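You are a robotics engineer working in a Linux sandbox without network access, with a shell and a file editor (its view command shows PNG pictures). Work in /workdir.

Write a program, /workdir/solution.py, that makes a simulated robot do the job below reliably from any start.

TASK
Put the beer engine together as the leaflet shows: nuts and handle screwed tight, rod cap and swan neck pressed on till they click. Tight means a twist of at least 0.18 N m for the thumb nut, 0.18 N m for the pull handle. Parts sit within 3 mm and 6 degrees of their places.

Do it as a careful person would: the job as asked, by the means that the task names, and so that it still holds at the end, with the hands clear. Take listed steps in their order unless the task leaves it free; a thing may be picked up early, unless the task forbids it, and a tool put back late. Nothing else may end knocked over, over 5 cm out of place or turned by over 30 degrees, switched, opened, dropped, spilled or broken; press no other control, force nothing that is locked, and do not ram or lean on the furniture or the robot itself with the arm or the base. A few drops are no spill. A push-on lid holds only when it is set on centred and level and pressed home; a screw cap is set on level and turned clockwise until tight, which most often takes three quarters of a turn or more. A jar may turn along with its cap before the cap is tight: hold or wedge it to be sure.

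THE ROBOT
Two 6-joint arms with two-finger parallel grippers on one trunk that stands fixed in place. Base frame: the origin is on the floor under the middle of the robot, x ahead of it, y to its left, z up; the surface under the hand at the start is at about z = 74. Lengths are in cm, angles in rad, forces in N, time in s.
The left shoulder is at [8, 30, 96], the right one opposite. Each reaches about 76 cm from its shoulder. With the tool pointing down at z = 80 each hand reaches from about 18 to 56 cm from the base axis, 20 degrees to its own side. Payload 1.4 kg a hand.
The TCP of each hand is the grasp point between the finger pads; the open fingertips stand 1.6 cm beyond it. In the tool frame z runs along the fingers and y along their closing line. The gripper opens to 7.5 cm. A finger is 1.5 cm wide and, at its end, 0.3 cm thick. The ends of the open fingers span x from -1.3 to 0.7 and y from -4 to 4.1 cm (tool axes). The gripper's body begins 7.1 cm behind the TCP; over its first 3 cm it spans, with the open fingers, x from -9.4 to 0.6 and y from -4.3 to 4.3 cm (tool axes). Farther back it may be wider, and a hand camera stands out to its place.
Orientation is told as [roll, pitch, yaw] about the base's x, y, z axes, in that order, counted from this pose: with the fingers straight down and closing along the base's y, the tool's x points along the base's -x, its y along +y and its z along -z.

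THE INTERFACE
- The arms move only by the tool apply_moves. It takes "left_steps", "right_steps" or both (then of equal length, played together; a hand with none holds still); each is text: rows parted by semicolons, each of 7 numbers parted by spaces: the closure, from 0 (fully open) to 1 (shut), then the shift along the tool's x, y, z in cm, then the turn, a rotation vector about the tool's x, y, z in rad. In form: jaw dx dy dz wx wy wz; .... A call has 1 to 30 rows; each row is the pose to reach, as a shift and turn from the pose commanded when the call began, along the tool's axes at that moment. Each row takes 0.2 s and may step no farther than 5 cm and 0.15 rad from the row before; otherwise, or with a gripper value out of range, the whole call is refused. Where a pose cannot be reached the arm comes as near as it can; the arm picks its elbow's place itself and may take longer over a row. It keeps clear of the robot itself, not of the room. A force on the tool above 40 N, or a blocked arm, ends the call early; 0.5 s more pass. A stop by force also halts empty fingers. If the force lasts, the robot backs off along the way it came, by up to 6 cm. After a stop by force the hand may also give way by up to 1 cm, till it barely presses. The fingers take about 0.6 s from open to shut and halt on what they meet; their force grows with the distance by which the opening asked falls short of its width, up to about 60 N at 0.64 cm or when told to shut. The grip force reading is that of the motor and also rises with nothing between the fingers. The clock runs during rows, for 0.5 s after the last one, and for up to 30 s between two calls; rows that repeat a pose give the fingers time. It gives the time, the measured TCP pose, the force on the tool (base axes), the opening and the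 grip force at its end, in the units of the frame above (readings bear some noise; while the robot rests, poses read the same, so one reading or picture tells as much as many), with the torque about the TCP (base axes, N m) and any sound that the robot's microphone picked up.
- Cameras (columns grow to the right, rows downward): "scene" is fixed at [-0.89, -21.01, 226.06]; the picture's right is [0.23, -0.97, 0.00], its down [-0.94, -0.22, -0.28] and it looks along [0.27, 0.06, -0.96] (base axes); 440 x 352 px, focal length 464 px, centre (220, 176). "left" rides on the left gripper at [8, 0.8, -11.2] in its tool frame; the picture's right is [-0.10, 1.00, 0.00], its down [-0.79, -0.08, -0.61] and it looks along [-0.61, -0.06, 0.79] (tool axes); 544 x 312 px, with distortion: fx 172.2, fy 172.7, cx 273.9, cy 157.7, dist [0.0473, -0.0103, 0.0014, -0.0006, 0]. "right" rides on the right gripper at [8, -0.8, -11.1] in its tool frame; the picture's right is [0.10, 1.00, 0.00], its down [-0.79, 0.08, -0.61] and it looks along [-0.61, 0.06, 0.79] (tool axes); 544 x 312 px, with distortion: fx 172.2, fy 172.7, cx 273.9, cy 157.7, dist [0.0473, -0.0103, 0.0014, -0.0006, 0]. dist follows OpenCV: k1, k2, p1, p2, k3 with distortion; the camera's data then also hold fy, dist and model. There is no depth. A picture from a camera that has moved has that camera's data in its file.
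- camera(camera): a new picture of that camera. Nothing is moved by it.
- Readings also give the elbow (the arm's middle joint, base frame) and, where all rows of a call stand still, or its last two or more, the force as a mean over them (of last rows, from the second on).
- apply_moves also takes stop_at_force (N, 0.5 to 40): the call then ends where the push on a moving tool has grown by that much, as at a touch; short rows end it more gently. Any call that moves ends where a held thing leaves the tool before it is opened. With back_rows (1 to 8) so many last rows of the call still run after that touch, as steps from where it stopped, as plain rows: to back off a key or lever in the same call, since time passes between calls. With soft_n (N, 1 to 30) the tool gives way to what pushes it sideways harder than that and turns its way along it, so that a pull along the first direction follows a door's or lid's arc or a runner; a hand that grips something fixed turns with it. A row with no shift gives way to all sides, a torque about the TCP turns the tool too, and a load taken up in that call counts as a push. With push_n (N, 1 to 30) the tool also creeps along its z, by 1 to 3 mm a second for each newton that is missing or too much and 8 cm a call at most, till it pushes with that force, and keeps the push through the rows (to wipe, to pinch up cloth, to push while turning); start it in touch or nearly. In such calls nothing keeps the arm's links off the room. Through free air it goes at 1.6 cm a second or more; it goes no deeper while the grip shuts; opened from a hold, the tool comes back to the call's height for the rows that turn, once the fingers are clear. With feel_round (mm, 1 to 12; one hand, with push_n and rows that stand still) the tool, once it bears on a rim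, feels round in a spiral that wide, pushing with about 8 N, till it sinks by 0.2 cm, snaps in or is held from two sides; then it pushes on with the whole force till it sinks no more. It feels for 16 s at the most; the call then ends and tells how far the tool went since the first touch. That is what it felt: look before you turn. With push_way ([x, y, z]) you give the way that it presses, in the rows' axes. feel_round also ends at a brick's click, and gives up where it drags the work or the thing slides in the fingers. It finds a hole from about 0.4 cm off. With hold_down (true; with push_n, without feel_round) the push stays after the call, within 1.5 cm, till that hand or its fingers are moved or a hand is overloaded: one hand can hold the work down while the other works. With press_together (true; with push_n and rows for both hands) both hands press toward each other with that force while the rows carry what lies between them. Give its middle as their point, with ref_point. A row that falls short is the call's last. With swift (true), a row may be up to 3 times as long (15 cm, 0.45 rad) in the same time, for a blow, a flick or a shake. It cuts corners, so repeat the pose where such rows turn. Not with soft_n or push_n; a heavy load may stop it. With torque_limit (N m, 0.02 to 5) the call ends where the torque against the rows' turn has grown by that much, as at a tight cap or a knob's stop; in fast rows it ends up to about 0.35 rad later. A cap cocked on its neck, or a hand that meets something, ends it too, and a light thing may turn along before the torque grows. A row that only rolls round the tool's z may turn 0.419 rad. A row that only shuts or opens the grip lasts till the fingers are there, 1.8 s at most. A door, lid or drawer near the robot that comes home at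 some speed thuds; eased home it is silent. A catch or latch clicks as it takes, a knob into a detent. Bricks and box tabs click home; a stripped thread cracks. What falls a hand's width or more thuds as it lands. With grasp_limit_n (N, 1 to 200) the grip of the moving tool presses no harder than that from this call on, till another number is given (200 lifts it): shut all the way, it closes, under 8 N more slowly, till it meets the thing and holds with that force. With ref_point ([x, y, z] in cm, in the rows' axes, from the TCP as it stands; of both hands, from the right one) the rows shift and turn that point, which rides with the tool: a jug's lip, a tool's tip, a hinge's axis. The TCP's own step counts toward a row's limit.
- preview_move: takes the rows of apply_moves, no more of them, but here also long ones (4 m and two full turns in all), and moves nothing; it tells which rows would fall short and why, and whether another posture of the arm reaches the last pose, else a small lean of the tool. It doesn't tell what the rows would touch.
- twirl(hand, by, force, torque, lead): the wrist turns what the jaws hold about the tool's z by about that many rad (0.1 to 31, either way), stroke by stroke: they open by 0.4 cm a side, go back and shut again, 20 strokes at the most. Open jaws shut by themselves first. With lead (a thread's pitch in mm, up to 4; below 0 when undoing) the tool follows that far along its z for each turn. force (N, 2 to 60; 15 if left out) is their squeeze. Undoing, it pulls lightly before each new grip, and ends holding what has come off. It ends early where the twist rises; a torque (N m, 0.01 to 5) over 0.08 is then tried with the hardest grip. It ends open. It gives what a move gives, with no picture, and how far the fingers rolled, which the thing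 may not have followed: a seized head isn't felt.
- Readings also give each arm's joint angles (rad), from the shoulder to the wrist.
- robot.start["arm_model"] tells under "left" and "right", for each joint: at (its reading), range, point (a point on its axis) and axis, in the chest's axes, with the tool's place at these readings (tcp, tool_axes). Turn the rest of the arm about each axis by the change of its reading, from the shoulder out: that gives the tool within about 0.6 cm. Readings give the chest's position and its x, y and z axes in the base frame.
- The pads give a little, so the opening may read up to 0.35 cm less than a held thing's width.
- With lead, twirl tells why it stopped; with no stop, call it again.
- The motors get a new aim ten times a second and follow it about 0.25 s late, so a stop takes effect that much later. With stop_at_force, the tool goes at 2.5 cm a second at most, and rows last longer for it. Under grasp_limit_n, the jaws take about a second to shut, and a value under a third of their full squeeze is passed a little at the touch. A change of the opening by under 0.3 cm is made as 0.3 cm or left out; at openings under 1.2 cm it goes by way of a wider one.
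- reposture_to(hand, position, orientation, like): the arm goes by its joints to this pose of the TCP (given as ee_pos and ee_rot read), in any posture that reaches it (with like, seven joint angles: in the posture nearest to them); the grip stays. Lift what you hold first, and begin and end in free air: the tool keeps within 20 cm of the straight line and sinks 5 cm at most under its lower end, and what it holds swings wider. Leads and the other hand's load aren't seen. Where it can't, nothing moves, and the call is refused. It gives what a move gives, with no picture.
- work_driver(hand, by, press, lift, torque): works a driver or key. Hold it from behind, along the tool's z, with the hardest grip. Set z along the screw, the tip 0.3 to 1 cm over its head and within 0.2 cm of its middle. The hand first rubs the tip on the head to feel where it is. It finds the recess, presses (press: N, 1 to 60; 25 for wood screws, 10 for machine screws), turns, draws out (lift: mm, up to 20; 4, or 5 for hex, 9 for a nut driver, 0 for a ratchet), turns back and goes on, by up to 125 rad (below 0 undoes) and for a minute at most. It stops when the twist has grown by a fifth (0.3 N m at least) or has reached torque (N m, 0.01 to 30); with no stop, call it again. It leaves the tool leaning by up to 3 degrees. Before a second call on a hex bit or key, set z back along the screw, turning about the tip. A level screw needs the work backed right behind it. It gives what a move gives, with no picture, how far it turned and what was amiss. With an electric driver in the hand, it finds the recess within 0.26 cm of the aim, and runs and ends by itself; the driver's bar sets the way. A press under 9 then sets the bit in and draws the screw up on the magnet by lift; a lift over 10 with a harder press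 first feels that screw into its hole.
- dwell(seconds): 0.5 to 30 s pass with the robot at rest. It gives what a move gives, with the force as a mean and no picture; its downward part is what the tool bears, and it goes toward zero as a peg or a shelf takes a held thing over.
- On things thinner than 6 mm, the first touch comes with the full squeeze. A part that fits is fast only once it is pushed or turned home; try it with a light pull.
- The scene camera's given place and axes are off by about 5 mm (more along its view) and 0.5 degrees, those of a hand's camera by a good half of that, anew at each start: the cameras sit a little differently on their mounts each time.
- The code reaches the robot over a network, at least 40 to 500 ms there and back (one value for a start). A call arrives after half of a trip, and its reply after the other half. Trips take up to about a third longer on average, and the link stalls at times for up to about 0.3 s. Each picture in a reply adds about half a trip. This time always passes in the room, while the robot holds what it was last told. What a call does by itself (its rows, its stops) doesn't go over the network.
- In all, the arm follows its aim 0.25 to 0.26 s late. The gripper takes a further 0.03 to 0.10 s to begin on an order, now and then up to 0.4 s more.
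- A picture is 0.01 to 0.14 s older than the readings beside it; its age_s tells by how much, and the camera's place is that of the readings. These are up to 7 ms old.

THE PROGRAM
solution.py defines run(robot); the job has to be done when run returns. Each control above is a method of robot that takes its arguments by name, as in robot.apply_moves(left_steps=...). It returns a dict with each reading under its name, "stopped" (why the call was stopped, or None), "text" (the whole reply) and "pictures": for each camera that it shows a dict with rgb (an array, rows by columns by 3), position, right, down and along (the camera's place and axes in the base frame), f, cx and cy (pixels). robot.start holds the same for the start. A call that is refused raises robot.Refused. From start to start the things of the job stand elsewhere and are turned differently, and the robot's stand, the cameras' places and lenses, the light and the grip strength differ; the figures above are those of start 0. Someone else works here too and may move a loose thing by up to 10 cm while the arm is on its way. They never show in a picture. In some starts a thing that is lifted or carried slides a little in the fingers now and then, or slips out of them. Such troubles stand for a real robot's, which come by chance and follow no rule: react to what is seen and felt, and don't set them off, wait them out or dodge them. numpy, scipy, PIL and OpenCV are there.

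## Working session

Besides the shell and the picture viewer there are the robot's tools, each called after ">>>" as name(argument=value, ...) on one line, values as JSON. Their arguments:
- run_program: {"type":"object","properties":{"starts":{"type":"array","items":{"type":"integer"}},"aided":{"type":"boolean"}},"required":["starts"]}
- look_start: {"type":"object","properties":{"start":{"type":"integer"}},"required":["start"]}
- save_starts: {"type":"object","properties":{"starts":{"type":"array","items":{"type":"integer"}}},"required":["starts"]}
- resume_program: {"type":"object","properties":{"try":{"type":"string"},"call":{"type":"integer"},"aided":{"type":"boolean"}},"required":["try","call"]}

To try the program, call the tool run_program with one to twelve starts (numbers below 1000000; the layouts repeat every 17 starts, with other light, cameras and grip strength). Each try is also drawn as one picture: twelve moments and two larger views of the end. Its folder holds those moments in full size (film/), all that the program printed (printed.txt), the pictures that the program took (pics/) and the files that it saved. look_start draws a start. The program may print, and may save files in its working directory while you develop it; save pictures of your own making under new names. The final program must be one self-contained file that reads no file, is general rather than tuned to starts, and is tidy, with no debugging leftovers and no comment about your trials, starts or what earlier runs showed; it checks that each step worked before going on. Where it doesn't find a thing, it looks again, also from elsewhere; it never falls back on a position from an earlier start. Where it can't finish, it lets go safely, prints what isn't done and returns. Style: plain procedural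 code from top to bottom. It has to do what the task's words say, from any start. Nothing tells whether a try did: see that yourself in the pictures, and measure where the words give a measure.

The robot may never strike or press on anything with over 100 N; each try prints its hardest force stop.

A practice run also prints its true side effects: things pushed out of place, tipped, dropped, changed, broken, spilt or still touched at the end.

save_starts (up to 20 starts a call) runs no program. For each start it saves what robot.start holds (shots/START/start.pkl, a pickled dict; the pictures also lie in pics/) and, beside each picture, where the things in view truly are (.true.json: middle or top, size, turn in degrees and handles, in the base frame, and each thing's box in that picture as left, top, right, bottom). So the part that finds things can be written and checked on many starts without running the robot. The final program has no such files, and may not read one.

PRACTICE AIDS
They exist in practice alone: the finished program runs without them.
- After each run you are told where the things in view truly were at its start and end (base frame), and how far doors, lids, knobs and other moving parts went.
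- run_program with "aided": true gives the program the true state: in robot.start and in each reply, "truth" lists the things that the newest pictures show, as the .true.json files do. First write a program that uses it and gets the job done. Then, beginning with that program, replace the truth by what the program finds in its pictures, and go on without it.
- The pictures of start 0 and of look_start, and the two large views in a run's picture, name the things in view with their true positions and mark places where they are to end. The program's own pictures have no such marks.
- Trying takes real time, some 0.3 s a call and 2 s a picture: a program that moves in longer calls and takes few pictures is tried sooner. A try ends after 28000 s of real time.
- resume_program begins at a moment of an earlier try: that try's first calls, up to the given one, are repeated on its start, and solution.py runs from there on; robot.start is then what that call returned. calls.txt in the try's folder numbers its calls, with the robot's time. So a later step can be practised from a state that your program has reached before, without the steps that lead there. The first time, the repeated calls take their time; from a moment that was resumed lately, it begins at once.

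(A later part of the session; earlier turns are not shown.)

```bash
cd /workdir && cat src/30_vision.py src/60_robot.py
```

```text
# ---------------------------------------------------------------- pictures

def smoothed(rgb):
    return cv2.GaussianBlur(rgb.astype("f4"), (0, 0), 0.7) + 8


def prepare(picture):
    """A picture with its lens, its told pose and its colour gradients."""
    tone = 16 * np.sqrt(smoothed(picture["rgb"]))
    gx = cv2.Scharr(tone, -1, 1, 0, scale=1 / 32)
    gy = cv2.Scharr(tone, -1, 0, 1, scale=1 / 32)
    xx, xy, yy = (gx * gx).sum(2), (gx * gy).sum(2), (gy * gy).sum(2)
    grain = float(np.percentile(xx + yy, 35))
    slant = np.dstack([xx - yy, 2 * xy]) / (xx + yy + 8 * grain + 3)[..., None]
    axes = Rotation.from_matrix(np.stack([picture[k] for k in ("right", "down", "along")], 1)).as_matrix()
    return SimpleNamespace(
        rgb=picture["rgb"], gx=np.int16(64 * gx), gy=np.int16(64 * gy), grain=grain, slant=slant,
        size=np.array(tone.shape[1::-1]), T=pose(picture["position"], axes),
        focal=np.float32([picture["f"], picture.get("fy", picture["f"])]),
        centre=np.float32([picture["cx"], picture["cy"]]) - 0.5, dist=np.float32(picture.get("dist", np.zeros(5))))


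def lens(view, local):
    """Pixels of points given in the camera's frame; points out of sight land far outside."""
    z = np.maximum(local[..., 2], 1e-3)
    x, y = local[..., 0] / z, local[..., 1] / z
    r = x * x + y * y
    k1, k2, p1, p2, k3 = view.dist
    gain = 1 + r * (k1 + r * (k2 + r * k3))
    bent = np.stack([x * gain + 2 * p1 * x * y + p2 * (r + 2 * x * x),
                     y * gain + p1 * (r + 2 * y * y) + 2 * p2 * x * y], -1)
    return np.where((r < 3.6)[..., None], bent * view.focal + view.centre, -999)


def project(view, points):
    camera = view.T.astype(points.dtype)
    return lens(view, (points - camera[:3, 3]) @ camera[:3, :3])


def inside(view, pixels, border=2):
    return np.all((pixels >= border) & (pixels <= view.size - 1 - border), -1)


def sample(image, pixels):
    """Image values at pixels given as rows x columns x 2."""
    return cv2.remap(image, pixels.astype("f4"), None, cv2.INTER_LINEAR)


def seen_edges(view, body, T, cover=None):
    """The edge points of a shape that this view shows: index, place, pixel and normal in the picture.

    Of two edges that fall on one line, as those of a face seen edge-on, only the nearer one counts.
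    """
    eye = view.T[:3, 3]
    points, tangents, real = outline(body, carry(inverse(T), [eye])[0])
    points, tangents = carry(T, points), tangents @ T[:3, :3].T
    pixels = project(view, points)
    run = project(view, points + 0.02 * tangents) - pixels
    depth, normals = length(points - eye), unit(run) @ np.array([[0, 1], [-1, 0]])
    keep = np.flatnonzero(real & inside(view, pixels, 3) & (length(run) * depth > 0.006 * view.focal[0]))
    if len(keep):
        hits = first_hits(gather([(body, T)]), eye, points[keep], -0.02).min(0)
        if cover is not None:
            hits = np.minimum(hits, first_hits(cover, eye, points[keep], 0.1).min(0) + 0.25 / depth[keep])
        keep = keep[hits > 1 - 0.03 / depth[keep]]
        a, b = keep[cKDTree(pixels[keep]).query_pairs(3.5, output_type="ndarray").T]
        stacked = ((np.abs(np.sum((pixels[a] - pixels[b]) * normals[a], 1)) < 1.5)
                   & (np.abs(np.sum(normals[a] * normals[b], 1)) > 0.9) & (length(np.cross(points[a] - points[b], tangents[a])) > 0.8))
        keep = np.setdiff1d(keep, np.where(depth[a] > depth[b], a, b)[stacked])
    return keep, points[keep], pixels[keep], normals[keep]


def find_edges(view, pixels, normals, reach):
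    """Looks along each normal for the picture's edge; gives its offset in pixels, a weight and its contrast."""
    offsets = np.arange(-np.ceil(2 * reach) - 1, np.ceil(2 * reach) + 2) / 2
    tangents = normals @ np.array([[0, 1], [-1, 0]])
    spots = pixels[:, None] + offsets[:, None] * normals[:, None]
    gx, gy = (sum(sample(g, spots + s * tangents[:, None]) / 192 for s in (-1, 0, 1)) for g in (view.gx, view.gy))
    across = np.sum((gx * normals[:, :1, None] + gy * normals[:, 1:, None]) ** 2, 2)
    along = np.sum((gx * tangents[:, :1, None] + gy * tangents[:, 1:, None]) ** 2, 2)
    power = np.sqrt(across)
    left, middle, right = power[:, :-2], power[:, 1:-1], power[:, 2:]
    clear = (np.maximum(across - 3 * along, 0) / (across + 5 * view.grain + 3))[:, 1:-1]
    merit = clear * ((middle >= left) & (middle > right)) * middle ** 0.3 * np.exp(-(offsets[1:-1] / reach) ** 2)
    pick = np.arange(len(pixels)), merit.argmax(1)
    curve = np.minimum(left - 2 * middle + right, -1e-6)[pick]
    found = offsets[1:-1][pick[1]] + np.clip(0.25 * (left - right)[pick] / curve, -0.25, 0.25)
    return found, clear[pick] * (merit[pick] > 0), middle[pick]


def pixel_slopes(view, points, pixels, frame):
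    """How the pixels move with a shift and turn of the points in the frame's axes (n x 2 x 6)."""
    axes = frame[:3, :3].T
    moves = np.concatenate([np.broadcast_to(axes[:, None], (3,) + points.shape),
                            np.cross(axes[:, None], points - frame[:3, 3])])
    return np.moveaxis(project(view, points + 1e-4 * moves) - pixels, 0, -1) / 1e-4


def agreement(view, pixels, normals, blur=0.0):
    """How well the picture's edges run across the normals at these pixels, from -1 to 1 each."""
    field = cv2.GaussianBlur(view.slant, (0, 0), blur) if blur else view.slant
    doubled = np.stack([normals[..., 0] ** 2 - normals[..., 1] ** 2, 2 * normals[..., 0] * normals[..., 1]], -1)
    return np.sum(sample(field, pixels) * doubled, -1)


def moved(T, frame, step):
    """A pose after a shift and turn that are given in the frame."""
    return frame @ twist(step) @ inverse(frame) @ T


def refine(pairs, frame, start, reaches):
    """Moves shapes onto the edges of pictures by robust least squares.

    Each pair is a view, the solids that may hide things in it, a shape, its pose and its play. The
    unknowns x have a standard normal prior, and move the shape against that view by play @ x in the frame.
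    """
    x = np.array(start, float)
    for reach in reaches:
        rows = [np.zeros((0, len(x) + 4))]
        for number, (view, cover, body, T, play) in enumerate(pairs):
            _, points, pixels, normals = seen_edges(view, body, moved(T, frame, play @ x), cover)
            if len(points):
                slope = pixel_slopes(view, points, pixels, frame @ pose((play @ x)[:3]))
                rows.append(np.column_stack([np.einsum("ni,nij->nj", normals, slope) @ play,
                                             *find_edges(view, pixels, normals, reach), [number] * len(points)]))
        rows = np.vstack(rows)
        A, (offsets, clear, contrast, owner), step = rows[:, :-4], rows[:, -4:].T, 0 * x
        for scale in (0.7 * reach, 0.45 * reach, 0.3 * reach):
            weights = 0.6 * clear / (1 + ((offsets - A @ step) / scale) ** 2) ** 2 / max(1, reach / 2) ** 2
            known = A.T @ (A * weights[:, None]) + np.eye(len(x))
            step = np.linalg.solve(known, A.T @ (weights * offsets) - x)
        x += step
    fitting = clear * np.exp(-((offsets - A @ step) / 0.9) ** 2)
    support, counts = (np.bincount(owner.astype(int), weights, len(pairs)) for weights in (fitting, None))
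    return SimpleNamespace(x=x, doubt=np.linalg.inv(known), counts=counts, scores=support / (counts + 8), count=len(rows),
                           score=fitting.sum() / (len(rows) + 8), fitting=fitting, contrast=contrast)


def faintness(found, body):
    """A factor for the score of a fit on the table. Clear plastic shows faint edges there, so strong ones are not its own."""
    soft = found.fitting @ (1.75 / (1 + (found.contrast / 12) ** 2)) / (found.fitting.sum() + 1e-6)
    return soft if np.all(body.colour == GLASS) else 1


def clearly_best(fits, margin):
    """The first fit, unless another beats it by the margin. Edges that a pose hides count as poorly fitting ones."""
    most = max(found.count for found in fits) + 8
    return max(fits, key=lambda found: (found.score - 0.2) * (found.count + 8) / most + margin * (found is fits[0]))


def ray_play(view, cover, body, T, frame):
    """A shift along the sight line that stands for the doubt about how large a shape looks."""
    points = seen_edges(view, body, T, cover)[1]
    middle = points.mean(0) if len(points) else T[:3, 3]
    way = middle - view.T[:3, 3]
    return np.r_[0.04 * way @ frame[:3, :3] / length(np.cross(points - middle, unit(way))).max(initial=1), 0, 0, 0]


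def fit(sights, body, T, frame, play, tries=3, loose=False):
    """Searches the prior's range for the pose that suits the (view, cover) pairs best and refines it.

    A loose fit does not trust the shape's apparent size. The result holds the play that is left.
    """
    play = np.diag(play)[:, np.array(play) > 0] if np.ndim(play) == 1 else play
    n, seen = play.shape[1], []
    for view, cover in sights:
        _, points, pixels, normals = seen_edges(view, body, T, cover)
        thin = slice(None, None, len(points) // 250 + 1)
        if len(points):
            seen.append((view, points[thin], normals[thin],
                         pixel_slopes(view, points[thin], pixels[thin], frame) @ play))
    starts = [np.zeros(n)]
    sway = max([np.median(length(np.einsum("ni,nij->nj", normals, slope))) for _, _, normals, slope in seen] + [0])
    if sway > 0.8 and tries > 1:
        chance = np.random.default_rng(0)
        crowd = chance.normal(0, 1.2, (900, n))
        for blur, scatter in ((min(sway / 4, 3), 0.4), (min(sway / 8, 2), 0.2), (0.7, 0)):
            moves = moved(np.eye(4), frame, crowd @ play.T)
            merit = np.hstack([agreement(view, project(view, carry(moves, points)), normals, blur)
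                               for view, points, normals, _ in seen]).mean(1)
            best = crowd[np.argsort(-merit * np.exp(-0.01 * np.sum(crowd ** 2, 1)))[:60]]
            crowd = np.vstack([best, np.repeat(best, 12, 0) + chance.normal(0, scatter, (720, n))])
        for x in best:
            apart = [np.sqrt(np.mean((seen[0][3] @ (x - other)) ** 2)) for other in starts[1:]]
            if len(starts) < tries and min(apart + [9]) > 1.5:
                starts.append(x)
    pairs = [(view, cover, body, T, np.hstack([play, np.outer(ray_play(view, cover, body, T, frame), loose * own)]))
             for (view, cover), own in zip(sights, np.eye(len(sights)))]
    found = max((refine(pairs, frame, np.r_[x, np.zeros(len(sights))], (4, 2.5, 1.6)) for x in starts),
                key=lambda f: f.score * np.exp(-0.01 * f.x @ f.x))
    found = refine(pairs, frame, found.x, (1.6, 1.4))
    found.T, found.play = moved(T, frame, play @ found.x[:n]), play @ np.linalg.cholesky(found.doubt[:n, :n])
    return found


# ---------------------------------------------------------------- the robot

STIFFNESS = np.array([350, 330, 300, 12, 12, 12])
# Under a push, the links bend by this share of the joints' give, which the readings do not show.
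FLEX = np.array([0.3, 0.3, 0.5, 0.065, 0.1, 0.05])
world = SimpleNamespace()


class Trouble(Exception):
    """A step did not go as planned."""


# The numerical searches raise the other two where they are left with nothing to choose from.
MISHAPS = (Trouble, ValueError, IndexError)


def new_arm(side, start):
    """An arm's record. Its true joints are the read ones plus offsets, and its true base is the stand."""
    read = read_pose(start, side)
    told = inverse(read) @ prepare(start["pictures"][side]).T
    return SimpleNamespace(side=side, read=read, home=read, aim=read, lag=np.zeros(6), jaw=0.0, width=OPEN, load=None,
                           synced=10, bearing=0, bent=0, way_back=None, told=told, mount=told, offsets=np.zeros(6),
                           base=np.eye(4), stand=np.eye(4), balls=hand_balls(told))


def read_pose(reply, side):
    return pose(reply[side + "_ee_pos"], Rotation.from_euler("xyz", reply[side + "_ee_rot"]).as_matrix() @ DOWN)


def other(arm):
    return world.arms[arm.side == "left"]


def angles(arm, T):
    """The true joint angles that put the tool at true poses."""
    return joints(arm.side, inverse(arm.stand) @ T)


def tool_at(arm, q):
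    return arm.stand @ links(arm.side, q)[-1]


def now(arm):
    """The true pose of the tool."""
    return tool_at(arm, joints(arm.side, arm.read) + arm.offsets - arm.bent)


def slack(arm, q):
    """How far true joint angles are from the ends of their ranges; negative out of reach. A stretched elbow counts less."""
    q = q - arm.offsets
    return np.nan_to_num(np.minimum((q - LOWEST) * (1, 1, 0.45, 1, 1, 1), HIGHEST - q).min(-1), nan=-1)


def miss(A, B):
    """The shift and turn, in base axes, that take the pose A to B."""
    return np.r_[B[:3, 3] - A[:3, 3], Rotation.from_matrix(B[:3, :3] @ A[:3, :3].T).as_rotvec()]


def call(name, **arguments):
    try:
        reply = getattr(world.robot, name)(**arguments)
    except world.robot.Refused as refusal:
        raise Trouble(f"the robot refused: {refusal}")
    for sound in re.findall("snap|click|pop", reply.get("text", "").partition("heard:")[2]):
        world.clicked = sound != "pop"
    for arm in world.arms:
        if arm.side + "_ee_pos" in reply:
            arm.read, arm.width = read_pose(reply, arm.side), reply[arm.side + "_width"]
            arm.force, arm.torque = np.array(reply[arm.side + "_force"]), np.array(reply[arm.side + "_torque"])
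    return reply


def play_rows(arm, aims, jaws=None, **options):
    """Runs the commanded pose through the aims, and the jaws through their closures if given; gives the last reply."""
    chain = np.concatenate([arm.aim[None], aims])
    steps = untwist(inverse(chain[:-1]) @ chain[1:])
    counts = np.maximum(length(steps[:, :3]) / 4.9, length(steps[:, 3:]) / 0.147).astype(int) + 1
    aims = np.concatenate([between(A, B, np.arange(1, n + 1) / n) for A, B, n in zip(chain, chain[1:], counts)])
    jaws = np.repeat(np.broadcast_to(arm.jaw if jaws is None else jaws, len(counts)), counts)
    for batch in np.array_split(np.arange(len(aims)), (len(aims) + 29) // 30):
        rows = np.column_stack([jaws[batch], untwist(inverse(arm.aim) @ aims[batch])])
        text = "; ".join(" ".join(f"{v:.5f}" for v in row) for row in rows)
        reply = call("apply_moves", **{arm.side + "_steps": text}, **options)
        arm.aim, arm.jaw = aims[batch[-1]], jaws[batch[-1]]
        if reply["stopped"] or "out of reach" in reply["text"] or gave_out(arm):
            arm.aim, arm.lag, arm.synced, arm.bearing, arm.bent = arm.read, np.zeros(6), 0, 0, 0
            if reply["stopped"] and not ("torque_limit" in options and "torque" in reply["stopped"]):
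                raise Trouble(f"the {arm.side} arm {reply['stopped']}")
            break
    return reply


def wind_up(arm, q, force):
    """How far the soft joints must be told beyond their angles to give a force at the tool."""
    frames = links(arm.side, q)
    axes = np.stack([frame[:, :3, :3] @ axis for frame, axis in zip(frames, JOINT_AXES)], 1)
    levers = (frames[-1][:, None, :3, 3] - np.stack([frame[:, :3, 3] for frame in frames[:-1]], 1)) / 100
    return np.sum(axes * np.cross(levers, np.reshape(force, (-1, 1, 3))), -1) / STIFFNESS


def gave_out(arm):
    """Whether the hand is turned far from its aim with no force to explain it. The robot has then dropped that aim."""
    return length(miss(arm.aim, arm.read)[3:]) > 0.3 + length(wind_up(arm, joints(arm.side, arm.read[None]), arm.force)[0])


def softness(arm, way):
    """How far the joints let the tool fall short for each newton that it pushes along the way, and the most they stand."""
    q = angles(arm, now(arm))[None]
    give = wind_up(arm, q, way)
    return (tool_at(arm, q + give) - tool_at(arm, q))[0, :3, 3] @ way, 0.37 / np.abs(give).max()


def send(arm, poses, force=(0, 0, 0), **options):
    """Runs the tool through true poses, a row for each, bearing on what it touches with the force."""
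    q = angles(arm, np.reshape(poses, (-1, 4, 4))) - arm.offsets
    if np.isnan(q).any():
        raise Trouble(f"the {arm.side} arm cannot reach")
    bent = FLEX * wind_up(arm, q, force)
    q += bent + wind_up(arm, q, force + (arm.load.kind.weight if arm.load else 0) * EZ)
    arm.bearing, arm.bent = length(np.reshape(force, (-1, 3))[-1]), bent[-1]
    aims = links(arm.side, q)[-1]
    return play_rows(arm, pose(aims[:, :3, 3] + arm.lag[:3], turn(arm.lag[3:]) @ aims[:, :3, :3]), **options)


def resync(arm):
    """With the tool at rest in free air, learns anew where the robot was told to go after a stop."""
    if arm.synced < 10 and not (arm.load and arm.load.kind.weight and arm.synced > 1):
        arm.synced = 1 if pace(arm.aim, arm.read) > 1 else arm.synced + 1
        arm.aim = between(arm.aim, arm.read, 1 / arm.synced)


def straight(A, B, step):
    """Poses on the straight way from A to B, at most the step apart."""
    way = miss(A, B)
    n = int(max(length(way[:3]), 15 * length(way[3:])) / step) + 1
    return between(A, B, np.arange(1, n + 1) / n)


def glide(arm, T, step=1.5, **options):
    return send(arm, straight(now(arm), T, step), **options)


def learn_lag(arm, T, gain):
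    """Notes by how much the tool came to rest off the pose, to make up for it in the moves that follow."""
    most = np.repeat([1.2, 0.04], 3)
    arm.lag = np.clip(arm.lag + gain * miss(now(arm), T), -most, most)


def settle(arm, T, within=0.06, rounds=2):
    """Takes up the joints' friction and sag until the readings put the tool at the pose."""
    for _ in range(rounds):
        error = miss(now(arm), T)
        if length(error[:3]) < within and length(error[3:]) < within / 8:
            break
        learn_lag(arm, T, 0.7)
        send(arm, T)


def set_jaws(arm, width, **options):
    arm.jaw = float(np.clip(1 - width / OPEN, 0, 1))
    return play_rows(arm, arm.aim[None], **options)


def arm_body(arm, T=None):
    """The solids of a hand and of its arm, with the tool at T or where it stands."""
    T = now(arm) if T is None else T
    limbs = [s for c, r in zip(*limb_balls(arm, angles(arm, T))) for s in disc(r, -0.8 * r, 0.8 * r, BLACK, pose(c))]
    return [(shape([], unseen=hand_solids(arm.width, arm.told)), T), (shape([], unseen=limbs), np.eye(4))]


def look(arm, picture=None):
    """A new picture of the hand's camera, at its calibrated place."""
    view = prepare(picture or call("camera", camera=arm.side)["pictures"][arm.side])
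    arm.read = view.read = view.T @ inverse(arm.told)
    view.arm, view.tool = arm, now(arm)
    view.T = view.tool @ arm.mount
    view.hands = arm_body(arm)[:1] + arm_body(other(arm))
    return view
```

```bash
cd /workdir && cat src/70_plan.py
```

```text
# ---------------------------------------------------------------- planning moves

ROOM = shape([], unseen=box(-40, 160, -160, 160, TABLE - 40, TABLE, WOOD) + box(-30, 17.2, -46, 46, TABLE, 90.5, BLACK)
             + box(-30, 9.2, -17.2, 17.2, 88, 140, BLACK))


def scenery(*without):
    """The (shape, pose) pairs of everything on the table but the given things and what the hands hold."""
    skipped = [id(thing) for thing in without + tuple(arm.load for arm in world.arms)]
    return [(BASE, world.engine)] + [(thing.shape, thing.T) for thing in world.things if id(thing) not in skipped]


def keep_out(arm, T=None):
    """The room round an arm that the robot does not let the other arm enter."""
    body = gather(arm_body(arm, T))
    body.size += 2.2
    return [(body, np.eye(4))]


def obstacles(*without, arm=None):
    """What a move has to keep clear of; with an arm given, the other arm counts too."""
    return gather([(ROOM, np.eye(4))] + scenery(*without) + (keep_out(other(arm)) if arm else []))


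def part_balls(body):
    """Balls, as x, y, z and radius, that cover a part."""
    thin = body.flanks[body.flanks[:, 6] < 1]
    rims = np.vstack([outline(body, eye)[0] for eye in 1e3 * np.eye(3)[:2]])
    rims = rims[np.unique(np.round(rims / 0.9), axis=0, return_index=True)[1]]
    return np.vstack([np.column_stack([rims, np.full(len(rims), 0.1)]), thin[::3][:, [0, 1, 2, 6]]])


def clearance(arm, q, width, body, load=None, most=2.5):
    """How far the arm stays from the solids at each set of true joint angles."""
    tool = tool_at(arm, q)
    least = gaps(body, carry(tool, jaw_balls(arm, width)), arm.balls[:, 3], most)
    least = np.minimum(least, gaps(body, *limb_balls(arm, q), most))
    if load:
        balls = part_balls(load.shape)
        least = np.minimum(least, gaps(body, carry(tool @ load.in_hand, balls[:, :3]), balls[:, 3], most))
    return least


def ease(arm, T, width, body, wanted=0.6):
    """From 0 to 1, how well the tool can stand at each of the poses."""
    q = angles(arm, T)
    free = slack(arm, q)
    good, out = np.flatnonzero(free > 0.02), np.zeros(len(T))
    if len(good):
        gap = clearance(arm, q[good], np.broadcast_to(width, len(T))[good], body, most=wanted)
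        out[good] = np.sqrt(np.minimum(free[good] / 0.25, 1) * np.clip((gap - 0.08) / (wanted - 0.08), 0, 1))
    return out


def pace(A, B):
    """The way between poses, with turns counted as the distance that the hand's body goes."""
    way = untwist(inverse(A) @ B)
    return np.maximum(length(way[..., :3]), 25 * length(way[..., 3:]))


def way_points(arm, start, goal, extra):
    """Joint angles of the start, the goal, and poses that a way between them might pass, the extra ones near both ends."""
    poses, chance = [start, goal], np.random.default_rng(extra)
    for end in (start, goal):
        inward = unit((arm.home[:3, 3] - (20, 0, 0) - end[:3, 3]) * (1, 1, 0))
        poses += [pose(up * EZ + back * inward) @ end for up in (0, 4, 9, 16, 24) for back in (0, 6, 14) if up + back]
        poses += [end @ shift(z=-back) for back in (3, 7, 13)]
        poses += [pose(far * unit(chance.normal(0.6 * EZ + 0.4 * inward, 0.6))) @ end @ pose(axes=turn(chance.normal(0, far / 100, 3)))
                  for far in np.geomspace(2, 16, extra)]
    ends = angles(arm, np.array([start, goal]))
    for middle in [*between(start, goal, chance.uniform(0, 1, 30)), *tool_at(arm, np.linspace(*ends, 15))]:
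        place = middle[:3, 3] + chance.uniform((-18, -12, 2), (2, 12, 28))
        poses.append(pose(place, turn(chance.normal(0, 0.2, 3)) @ middle[:3, :3]))
    return angles(arm, np.array(poses + [arm.home]))


def route(arm, goal, width, efforts=3):
    """Tool poses, one for each row, along a way to the goal that keeps as clear as it can; None if there is none."""
    q = angles(arm, goal[None])
    if slack(arm, q)[0] >= 0 and clearance(arm, q, width, gather(keep_out(other(arm))))[0] >= 1:
        for extra, least, caution in ((0, 1, 0.2), (30, 1, 0.06), (70, 0.5, 0.05))[:efforts]:
            rows = clear_way(arm, way_points(arm, now(arm), goal, extra), width, least, caution)
            if rows is not None:
                return rows


def setting_out(T, start, goal):
    """Which poses on a way are so near its start that the jaws have to stay as they are."""
    return pace(T, start) < min(9, 0.6 * pace(start, goal))


def clear_way(arm, q, width, least, caution):
    """The shortest clear way through the way points, as rows; None if none is found.

    The least gap is kept if the start and the goal allow, and it grows by the caution for each centimetre away from them.
    """
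    body, q = obstacles(arm=arm), np.vstack([q[:2], q[2:][slack(arm, q[2:]) > 0.02]])
    ends = tool_at(arm, q[:2])

    def room(q):
        T = tool_at(arm, q)
        widths = np.select([setting_out(T, *ends), setting_out(T, *ends[::-1])], [arm.width, width], max(arm.width, width))
        return clearance(arm, q, widths, body, arm.load)

    def needed(T):
        away = [np.maximum(pace(T, end) - 3, 0) for end in ends]
        return np.min([np.minimum(min(gap[k], least) - 0.15 + caution * away[k], 2) for k in (0, 1)], 0)

    gap = room(q)
    q = q[gap >= needed(tool_at(arm, q))]
    poses = tool_at(arm, q)
    far = pace(np.repeat(poses, len(q), 0), np.tile(poses, (len(q), 1, 1))).reshape(len(q), -1)
    cost, legs = far + 6, {}
    while len(legs) < 900:
        total, before = dijkstra(cost, indices=1, return_predecessors=True)
        if np.isinf(total[0]):
            break
        chain = [0]
        while chain[-1] != 1:
            chain.append(before[chain[-1]])
        for i, j in sorted(zip(chain, chain[1:]), key=lambda leg: min(leg) != np.argmin(gap[:2])):
            if (i, j) not in legs:
                passed = np.linspace(q[i], q[j], int(far[i, j] / 0.9) + 3)
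                legs[i, j] = tool_at(arm, passed), room(passed)
                if np.any(legs[i, j][1] < needed(legs[i, j][0])):
                    cost[i, j] = cost[j, i] = np.inf
                    break
        else:
            return np.concatenate([paced(*legs[leg], arm.load) for leg in zip(chain, chain[1:])])


def paced(poses, gap, loaded):
    """Picks rows from closely spaced poses, the shorter the nearer they come to things."""
    step = np.clip(1.2 + 1.3 * gap[1:], 1.2, 3.2 if loaded else 4.4)
    time = np.r_[0, np.cumsum(pace(poses[:-1], poses[1:]) / step + 1e-6)]
    n = int(time[-1]) + 1
    return poses[np.unique(np.searchsorted(time, np.arange(1, n + 1) / n * time[-1] - 1e-9))]


def follow(arm, rows, width=None):
    """Runs along a route, setting the opening if given, and comes to rest; tells whether the tool got to its end."""
    rows, arm.lag = np.array([now(arm), *rows, rows[-1]]), np.zeros(6)
    changed = np.cumsum(~setting_out(rows[:-1], rows[0], rows[-1])) > 0
    send(arm, rows[1:], jaws=None if width is None else np.where(changed, 1 - width / OPEN, arm.jaw))
    resync(arm)
    return pace(now(arm), rows[-1]) < 3


def travel(arm, goal, width=None):
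    """Takes the tool to a pose by a way that keeps clear, and sets the opening of an empty hand."""
    for _ in range(3):
        rows = route(arm, goal, arm.width if width is None else width)
        if rows is not None and follow(arm, rows, width):
            return
        park(other(arm))
    raise Trouble(f"no clear way for the {arm.side} arm")


def park(arm):
    """Takes an arm out of the way, high at its own side; tells whether it is there."""
    goal = pose((26, 39 * SIDE[arm.side], 106), turn(0.4 * SIDE[arm.side] * EZ) @ turn(-0.45 * EY) @ DOWN)
    if pace(now(arm), goal) < 3:
        return True
    rows = route(arm, goal, arm.width)
    return rows is not None and follow(arm, rows)


# ---------------------------------------------------------------- planning grips

def narrow(score, check):
    """Lowers each positive score to what the check gives for its index."""
    alive = np.flatnonzero(score > 0)
    for first in range(0, len(alive), 2000):
        some = alive[first:first + 2000]
        score[some] = np.minimum(score[some], check(some))


def stands(arm, part, places, G, widths, rise, wider, thin=1, step=None):
    """For each place of the part and each grip, how well the hand can hold it there and bring it there.

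    Rise is the shift by which the part leaves its place, and the jaws open by wider to let go. For a step, the hand
    should see the seat, leave room for the other to watch, be free to turn a threaded part, and press with a short lever
    on its weak wrist. Gives the scores, the tool poses and the shifts by which the open hand backs off, each for the part's
    best spin.
    """
    spins = part.kind.spins[::thin] if len(part.kind.spins) > 2 else part.kind.spins
    grid = (len(places), len(G), len(spins))
    tools = (places[:, None, None] @ spins @ G[:, None]).reshape(-1, 4, 4)
    place, grip, _ = np.unravel_index(np.arange(len(tools)), grid)
    shut, wide, around = widths[grip], np.minimum(widths[grip] + wider, OPEN), obstacles(part)
    corners = [(0, 0, 1.4), (-9, 4, -7), (-9, -4, -7), arm.mount[:3, 3], (0, 0, -16)]
    score = 1.0 * (carry(tools, corners)[..., 2].min(1) > TABLE)
    narrow(score, lambda i: ease(arm, tools[i], wide[i], around))
    score = np.minimum.accumulate([np.roll(score.reshape(grid), k, 2) for k in range(step.sweep if step else 1)]).mean(0).ravel()
    for share in np.linspace(1, 0, int(length(rise) / 1.5) + 1, endpoint=False):
        narrow(score, lambda i: ease(arm, pose(share * rise) @ tools[i], shut[i], around))

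    def backing(i, way):
        backed = pose(way[i]) @ tools[i]
        local = carry(inverse(places[place[i]]) @ backed, jaw_balls(arm, wide[i]))
        return ease(arm, backed, wide[i], around) * (gaps(part.shape, local, arm.balls[:, 3], 0.2) > 0.12)

    backs = np.stack([-3.5 * tools[:, :3, 2], 3.5 * unit(EZ - 0.4 * tools[:, :3, 2])])
    ways = np.stack([score, 0.95 * score])
    for scores, back in zip(ways, backs):
        for share in (1, 0.25, 0.6):
            narrow(scores, lambda i: backing(i, share * back))
    roomy = 1.05 * ways.max(0)
    narrow(roomy, lambda i: roomy[i] * (0.95 + 0.05 * np.clip(slack(arm, angles(arm, tools[i])), 0, 1)))
    loose = [(thing.shape, thing.T) for thing in world.things if thing.kind and not thing.placed and thing is not part]
    if loose:
        narrow(roomy, lambda i: roomy[i] * (0.6 + 0.2 * clearance(arm, angles(arm, tools[i]), wide[i], gather(loose), most=2)))
    if step:
        _, down, depth = (inverse(tools @ arm.mount) @ places[0])[:, :3, 3].T
        roomy /= np.maximum(np.arctan2(-down, depth) / 0.7, 1) ** 2
        roomy *= 1 - 0.8 * np.maximum(SIDE[arm.side] * tools[:, 1, 2], 0) ** 2
    if step and (step.pressed or step.tight) and rise[2] > 1:
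        narrow(roomy, lambda i: roomy[i] / np.maximum(100 * length(wind_up(arm, angles(arm, tools[i]), EZ)), 0.6) ** 2)
    best = roomy.reshape(grid).argmax(2) + grid[2] * np.arange(grid[0] * grid[1]).reshape(grid[:2])
    return roomy[best], tools[best], backs[ways.argmax(0)[best], best]


def seat_stands(arm, part, step, G, widths):
    """Like stands, for each way in which the part may lean as it comes to its seat."""
    seats = world.engine @ step.seat @ step.leans
    score, tools, backs = (np.concatenate(column) for column in zip(*(
        stands(arm, part, seat[None], G, widths, (step.entries[0] + 1.5) * way_out(step), step.wider, 1, step)
        for seat in seats)))
    askew = length(untwist((step.leans[:, None] @ part.kind.spins).reshape(-1, 4, 4))[:, 3:]).reshape(len(seats), -1)
    return score * (1 - askew.min(1, keepdims=True) / (25 * DEG)), tools, backs


def way_out(step):
    return (world.engine @ step.seat)[:3, 2]


def free_spots(part):
    """Places on the table, left, middle and right, with the most room for putting a part down."""
    body, spots = gather(scenery(part)), []
    for y in (24, 0, -24):
        grid = np.array([(x, y + dy, TABLE + 1.5) for x in range(31, 50, 2) for dy in range(-12, 13, 2)])
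        room = gaps(body, grid[:, None], 0, 12) - length(part.kind.span[:2]) / 2
        best = np.argmax(np.minimum(room, 5) - 0.08 * length(grid[:, :2] - (39, y)))
        if room[best] > 1:
            spots.append((*grid[best, :2], TABLE))
    return spots


def table_places(part, rests):
    """The poses in which a part may be put down, and how steady each is."""
    kind, places, steady = part.kind, [], []
    for spot in free_spots(part):
        for number, rest in enumerate(rests):
            upright = len(kind.spins) > 2 and abs(rest[2, 2]) > 0.99
            for yaw in ROUND[::72 if upright else 4]:
                places.append(pose(spot) @ yaw @ pose(-(rest @ pose(kind.middle))[:3, 3] * (1, 1, 0)) @ rest)
                steady.append(0.5 if number else 1)
    if not places:
        raise Trouble(f"no room to put the {part.name} down")
    return np.array(places), np.array(steady)[:, None]


def best_move(part, step, swivel):
    """The next move of a part toward its seat: straight there, or to a spot where it can be gripped anew.

    The hand comes to the part askew by the swivel, and the part turns into line as the jaws shut.
    """
    options, values = [], {}
    for arm in world.arms:
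        G, widths, worth = grips(part.kind, arm)
        for failed in part.failures:
            worth = worth * (1 - 0.6 * (failed.arm is arm) * np.exp(-(pace(G, failed.G) / 6) ** 2))
        askew = inverse(part.T) @ turned(part.T @ G, pose((part.T @ G @ shift(z=0.7))[:, :3, 3]), swivel)
        take = [column[0] for column in stands(arm, part, part.T[None], askew, widths, part.lift, 1.4)]
        outward = pose(1.5 * unit((part.T - arm.home)[:3, 3] + 24 * EX) * (1, 1, 0))
        take[0] *= np.where(slack(arm, angles(arm, outward @ pose(part.lift) @ take[1])) > 0, 1, 0.4) * (1 - 1.5 * abs(swivel))
        score, tools, backs = seat_stands(arm, part, step, G, widths)
        values[arm.side] = take, (score * worth).max(0), worth
        score = score * worth * take[0]
        best = np.unravel_index(score.argmax(), score.shape)
        options.append((score[best], arm, best[1], tools[best], backs[best], True))
    ideal = max(seated.max() for _, seated, _ in values.values())
    if max(option[0] for option in options) < 0.35 * ideal:
        options += detours(part, values)
    score, arm, grip, tool, back, final = max(options, key=lambda option: option[0])
    take, (G, widths, _) = values[arm.side][0], grips(part.kind, arm)
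    return SimpleNamespace(arm=arm, width=widths[grip], take=take[1][grip], approach=take[2][grip], easy=take[0][grip] > 0.5,
                           place=tool @ inverse(G[grip]), G=G[grip], back=back, final=final, score=score)


def plan_move(part, step):
    """The best next move of a part. One that is hard to get at and lies loose may be taken askew."""
    moves = [best_move(part, step, 0)]
    for swivel in (0.15, 0.27, 0.38):
        if not any(move.easy for move in moves) and len(part.kind.spins) <= 2 and length(part.lift) < 2.6:
            moves += [best_move(part, step, swivel), best_move(part, step, -swivel)]
    move = max(moves, key=lambda move: move.score)
    if move.score <= 0:
        raise Trouble(f"no grip brings the {part.name} to its place")
    return move


def detours(part, values):
    """For each arm, the best move to a spot on the table from where one or two more moves reach the seat."""
    (places, steady), tables = table_places(part, part.kind.rests), []
    for arm in world.arms:
        (take, seated, worth), (G, widths, _) = values[arm.side], grips(part.kind, arm)
        chosen = [np.argsort(-score)[:80] for score in (take[0] * worth, seated)]
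        chosen += [np.random.default_rng(2).permutation(np.flatnonzero(fair))[:70] for fair in (worth > 0.5, seated > 0.1)]
        chosen = np.unique(np.concatenate(chosen))
        score, tools, backs = stands(arm, part, places, G[chosen], widths[chosen], 2.5 * EZ, 1.2, 3)
        tables.append((arm, chosen, score * steady, tools, backs))
    onward = np.max([(score * values[arm.side][1][chosen]).max(1) for arm, chosen, score, _, _ in tables], 0)
    further = [(score * (score * onward[:, None]).max(0) * values[arm.side][2][chosen]).max(1)
               for arm, chosen, score, _, _ in tables]
    onward, options = np.maximum(onward, 0.4 * np.max(further, 0)), []
    for arm, chosen, score, tools, backs in tables:
        take, _, worth = values[arm.side]
        total = 0.5 * score * onward[:, None] * np.sqrt(take[0] * worth)[chosen]
        best = np.unravel_index(total.argmax(), total.shape)
        options.append((total[best], arm, chosen[best[1]], tools[best], backs[best], False))
    return options


# ---------------------------------------------------------------- planning looks

def viewpoints(arm, focus, ranges, heights, body, rolls=(0,)):
    """Tool poses that keep clear and show the focus beside the fingers, and the camera's places in them."""
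    around, up, far, aside, below, roll = (a.ravel() for a in np.meshgrid(
        np.arange(-120, 121, 12) * DEG, np.array(heights) * DEG, ranges, np.array([-40, -20, 0, 20, 40]) * DEG,
        np.array([12, 28]) * DEG, np.array(rolls) * DEG))
    eyes = focus - far[:, None] * np.stack([np.cos(around) * np.cos(up), np.sin(around) * np.cos(up), -np.sin(up)], 1)
    tools = spin(EZ, around + aside) @ spin(EY, up - below - 53 * DEG) @ pose(axes=DOWN) @ spin(EZ, roll)
    tools[:, :3, 3] = eyes - tools[:, :3, :3] @ arm.mount[:3, 3]
    u, v, depth = carry(inverse(tools @ arm.mount), [focus])[:, 0].T
    q = angles(arm, tools)
    good = np.flatnonzero((np.abs(u) < 1.05 * depth) & (v > -0.65 * depth) & (v < -0.1 * depth) & (slack(arm, q) > 0.08))
    good = good[clearance(arm, q[good], OPEN, body, most=2.5) >= 2.4] if len(good) else good
    return tools[good], eyes[good]


def opaque(placed):
    """The solids of (shape, pose) pairs that cannot be seen through."""
    body = gather(placed)
    return subset(body, body.colour != GLASS)


def cover(view, *without):
    """The solids that may hide things in a view."""
    loads = [(arm.load.shape, now(arm) @ arm.load.in_hand) for arm in world.arms
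             if arm.load and not any(arm.load is thing for thing in without)]
    return opaque(view.hands + loads + scenery(*without)[any(thing is BASE for thing in without):])


def landmark(view, *without):
    """The base and the parts that sit firm on it, as the solids that may hide them in a view and as one shape."""
    parts = [thing for thing in world.things if thing.placed and thing.name in FIRM and not any(thing is w for w in without)]
    return cover(view, BASE, *parts), merge([(BASE, np.eye(4))] + [(p.shape, inverse(world.engine) @ p.T) for p in parts])


def in_picture(arm, tools, points):
    """For each tool pose, which of the points the hand's camera shows beside the fingers."""
    u, v, depth = np.moveaxis(carry(inverse(tools @ arm.mount), points), -1, 0)
    return (np.abs(u) < 1.4 * depth) & (v > -0.8 * depth) & (v < 0.05 * depth)


def post_watcher(arm, part, places, worker_poses, second=False):
    """Takes an arm to where its camera sees the foot of a part, at each of its places, across the working hand's view.

    A second post shows the body of the part, across the view from where the arm now is.
    """
    worker = other(arm)
    working = [solid for tool in worker_poses for solid in keep_out(worker, tool)] + [(part.shape, T) for T in places]
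    edges = part.shape.edges[:, :3]
    foot = edges[(edges[:, 2] < edges[:, 2].min() + 2.6) | (length(edges[:, :2]) > 5)]
    points = carry(places, np.outer(np.linspace(0.3, 1.1, 9), part.kind.middle) if second else foot[::len(foot) // 40 + 1])
    focus = points.mean((0, 1))
    tools, eyes = viewpoints(arm, focus, (15, 19, 24, 30, 37, 44, 52), (8, 20, 33, 48),
                             gather([(obstacles(part), np.eye(4))] + working))
    eyes, index = np.unique(eyes.round(3), axis=0, return_inverse=True)
    camera = now(arm) @ arm.mount if second else worker_poses[0] @ worker.mount
    across = np.cross(unit(focus - eyes), unit(focus - camera[:3, 3]))
    worth = across[:, 2] ** 4 if second else 0.1 + length(across) ** 2
    for spots, tool in zip(points, worker_poses):
        hiding = opaque(scenery(part) + arm_body(worker, tool))
        worth *= np.array([0.1 + np.mean(first_hits(hiding, eye, spots).min(0) > 0.97) for eye in eyes]) ** 2
    worth = (worth / length(focus - eyes))[index.ravel()] * (1 - 0.002 * np.minimum(pace(tools, now(arm)), 100))
    worth *= in_picture(arm, tools, points.reshape(-1, 3)).mean(1) ** 2
    worth *= 0.05 + np.minimum(in_picture(arm, tools, carry(world.engine, BASE.edges[::20, :3])).mean(1), 0.6)
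    for best in np.argsort(-worth)[:30:6]:
        rows = route(arm, tools[best], OPEN, 2)
        if rows is not None and follow(arm, rows, OPEN):
            return
    raise Trouble(f"no view of the {part.name} from the side")
```

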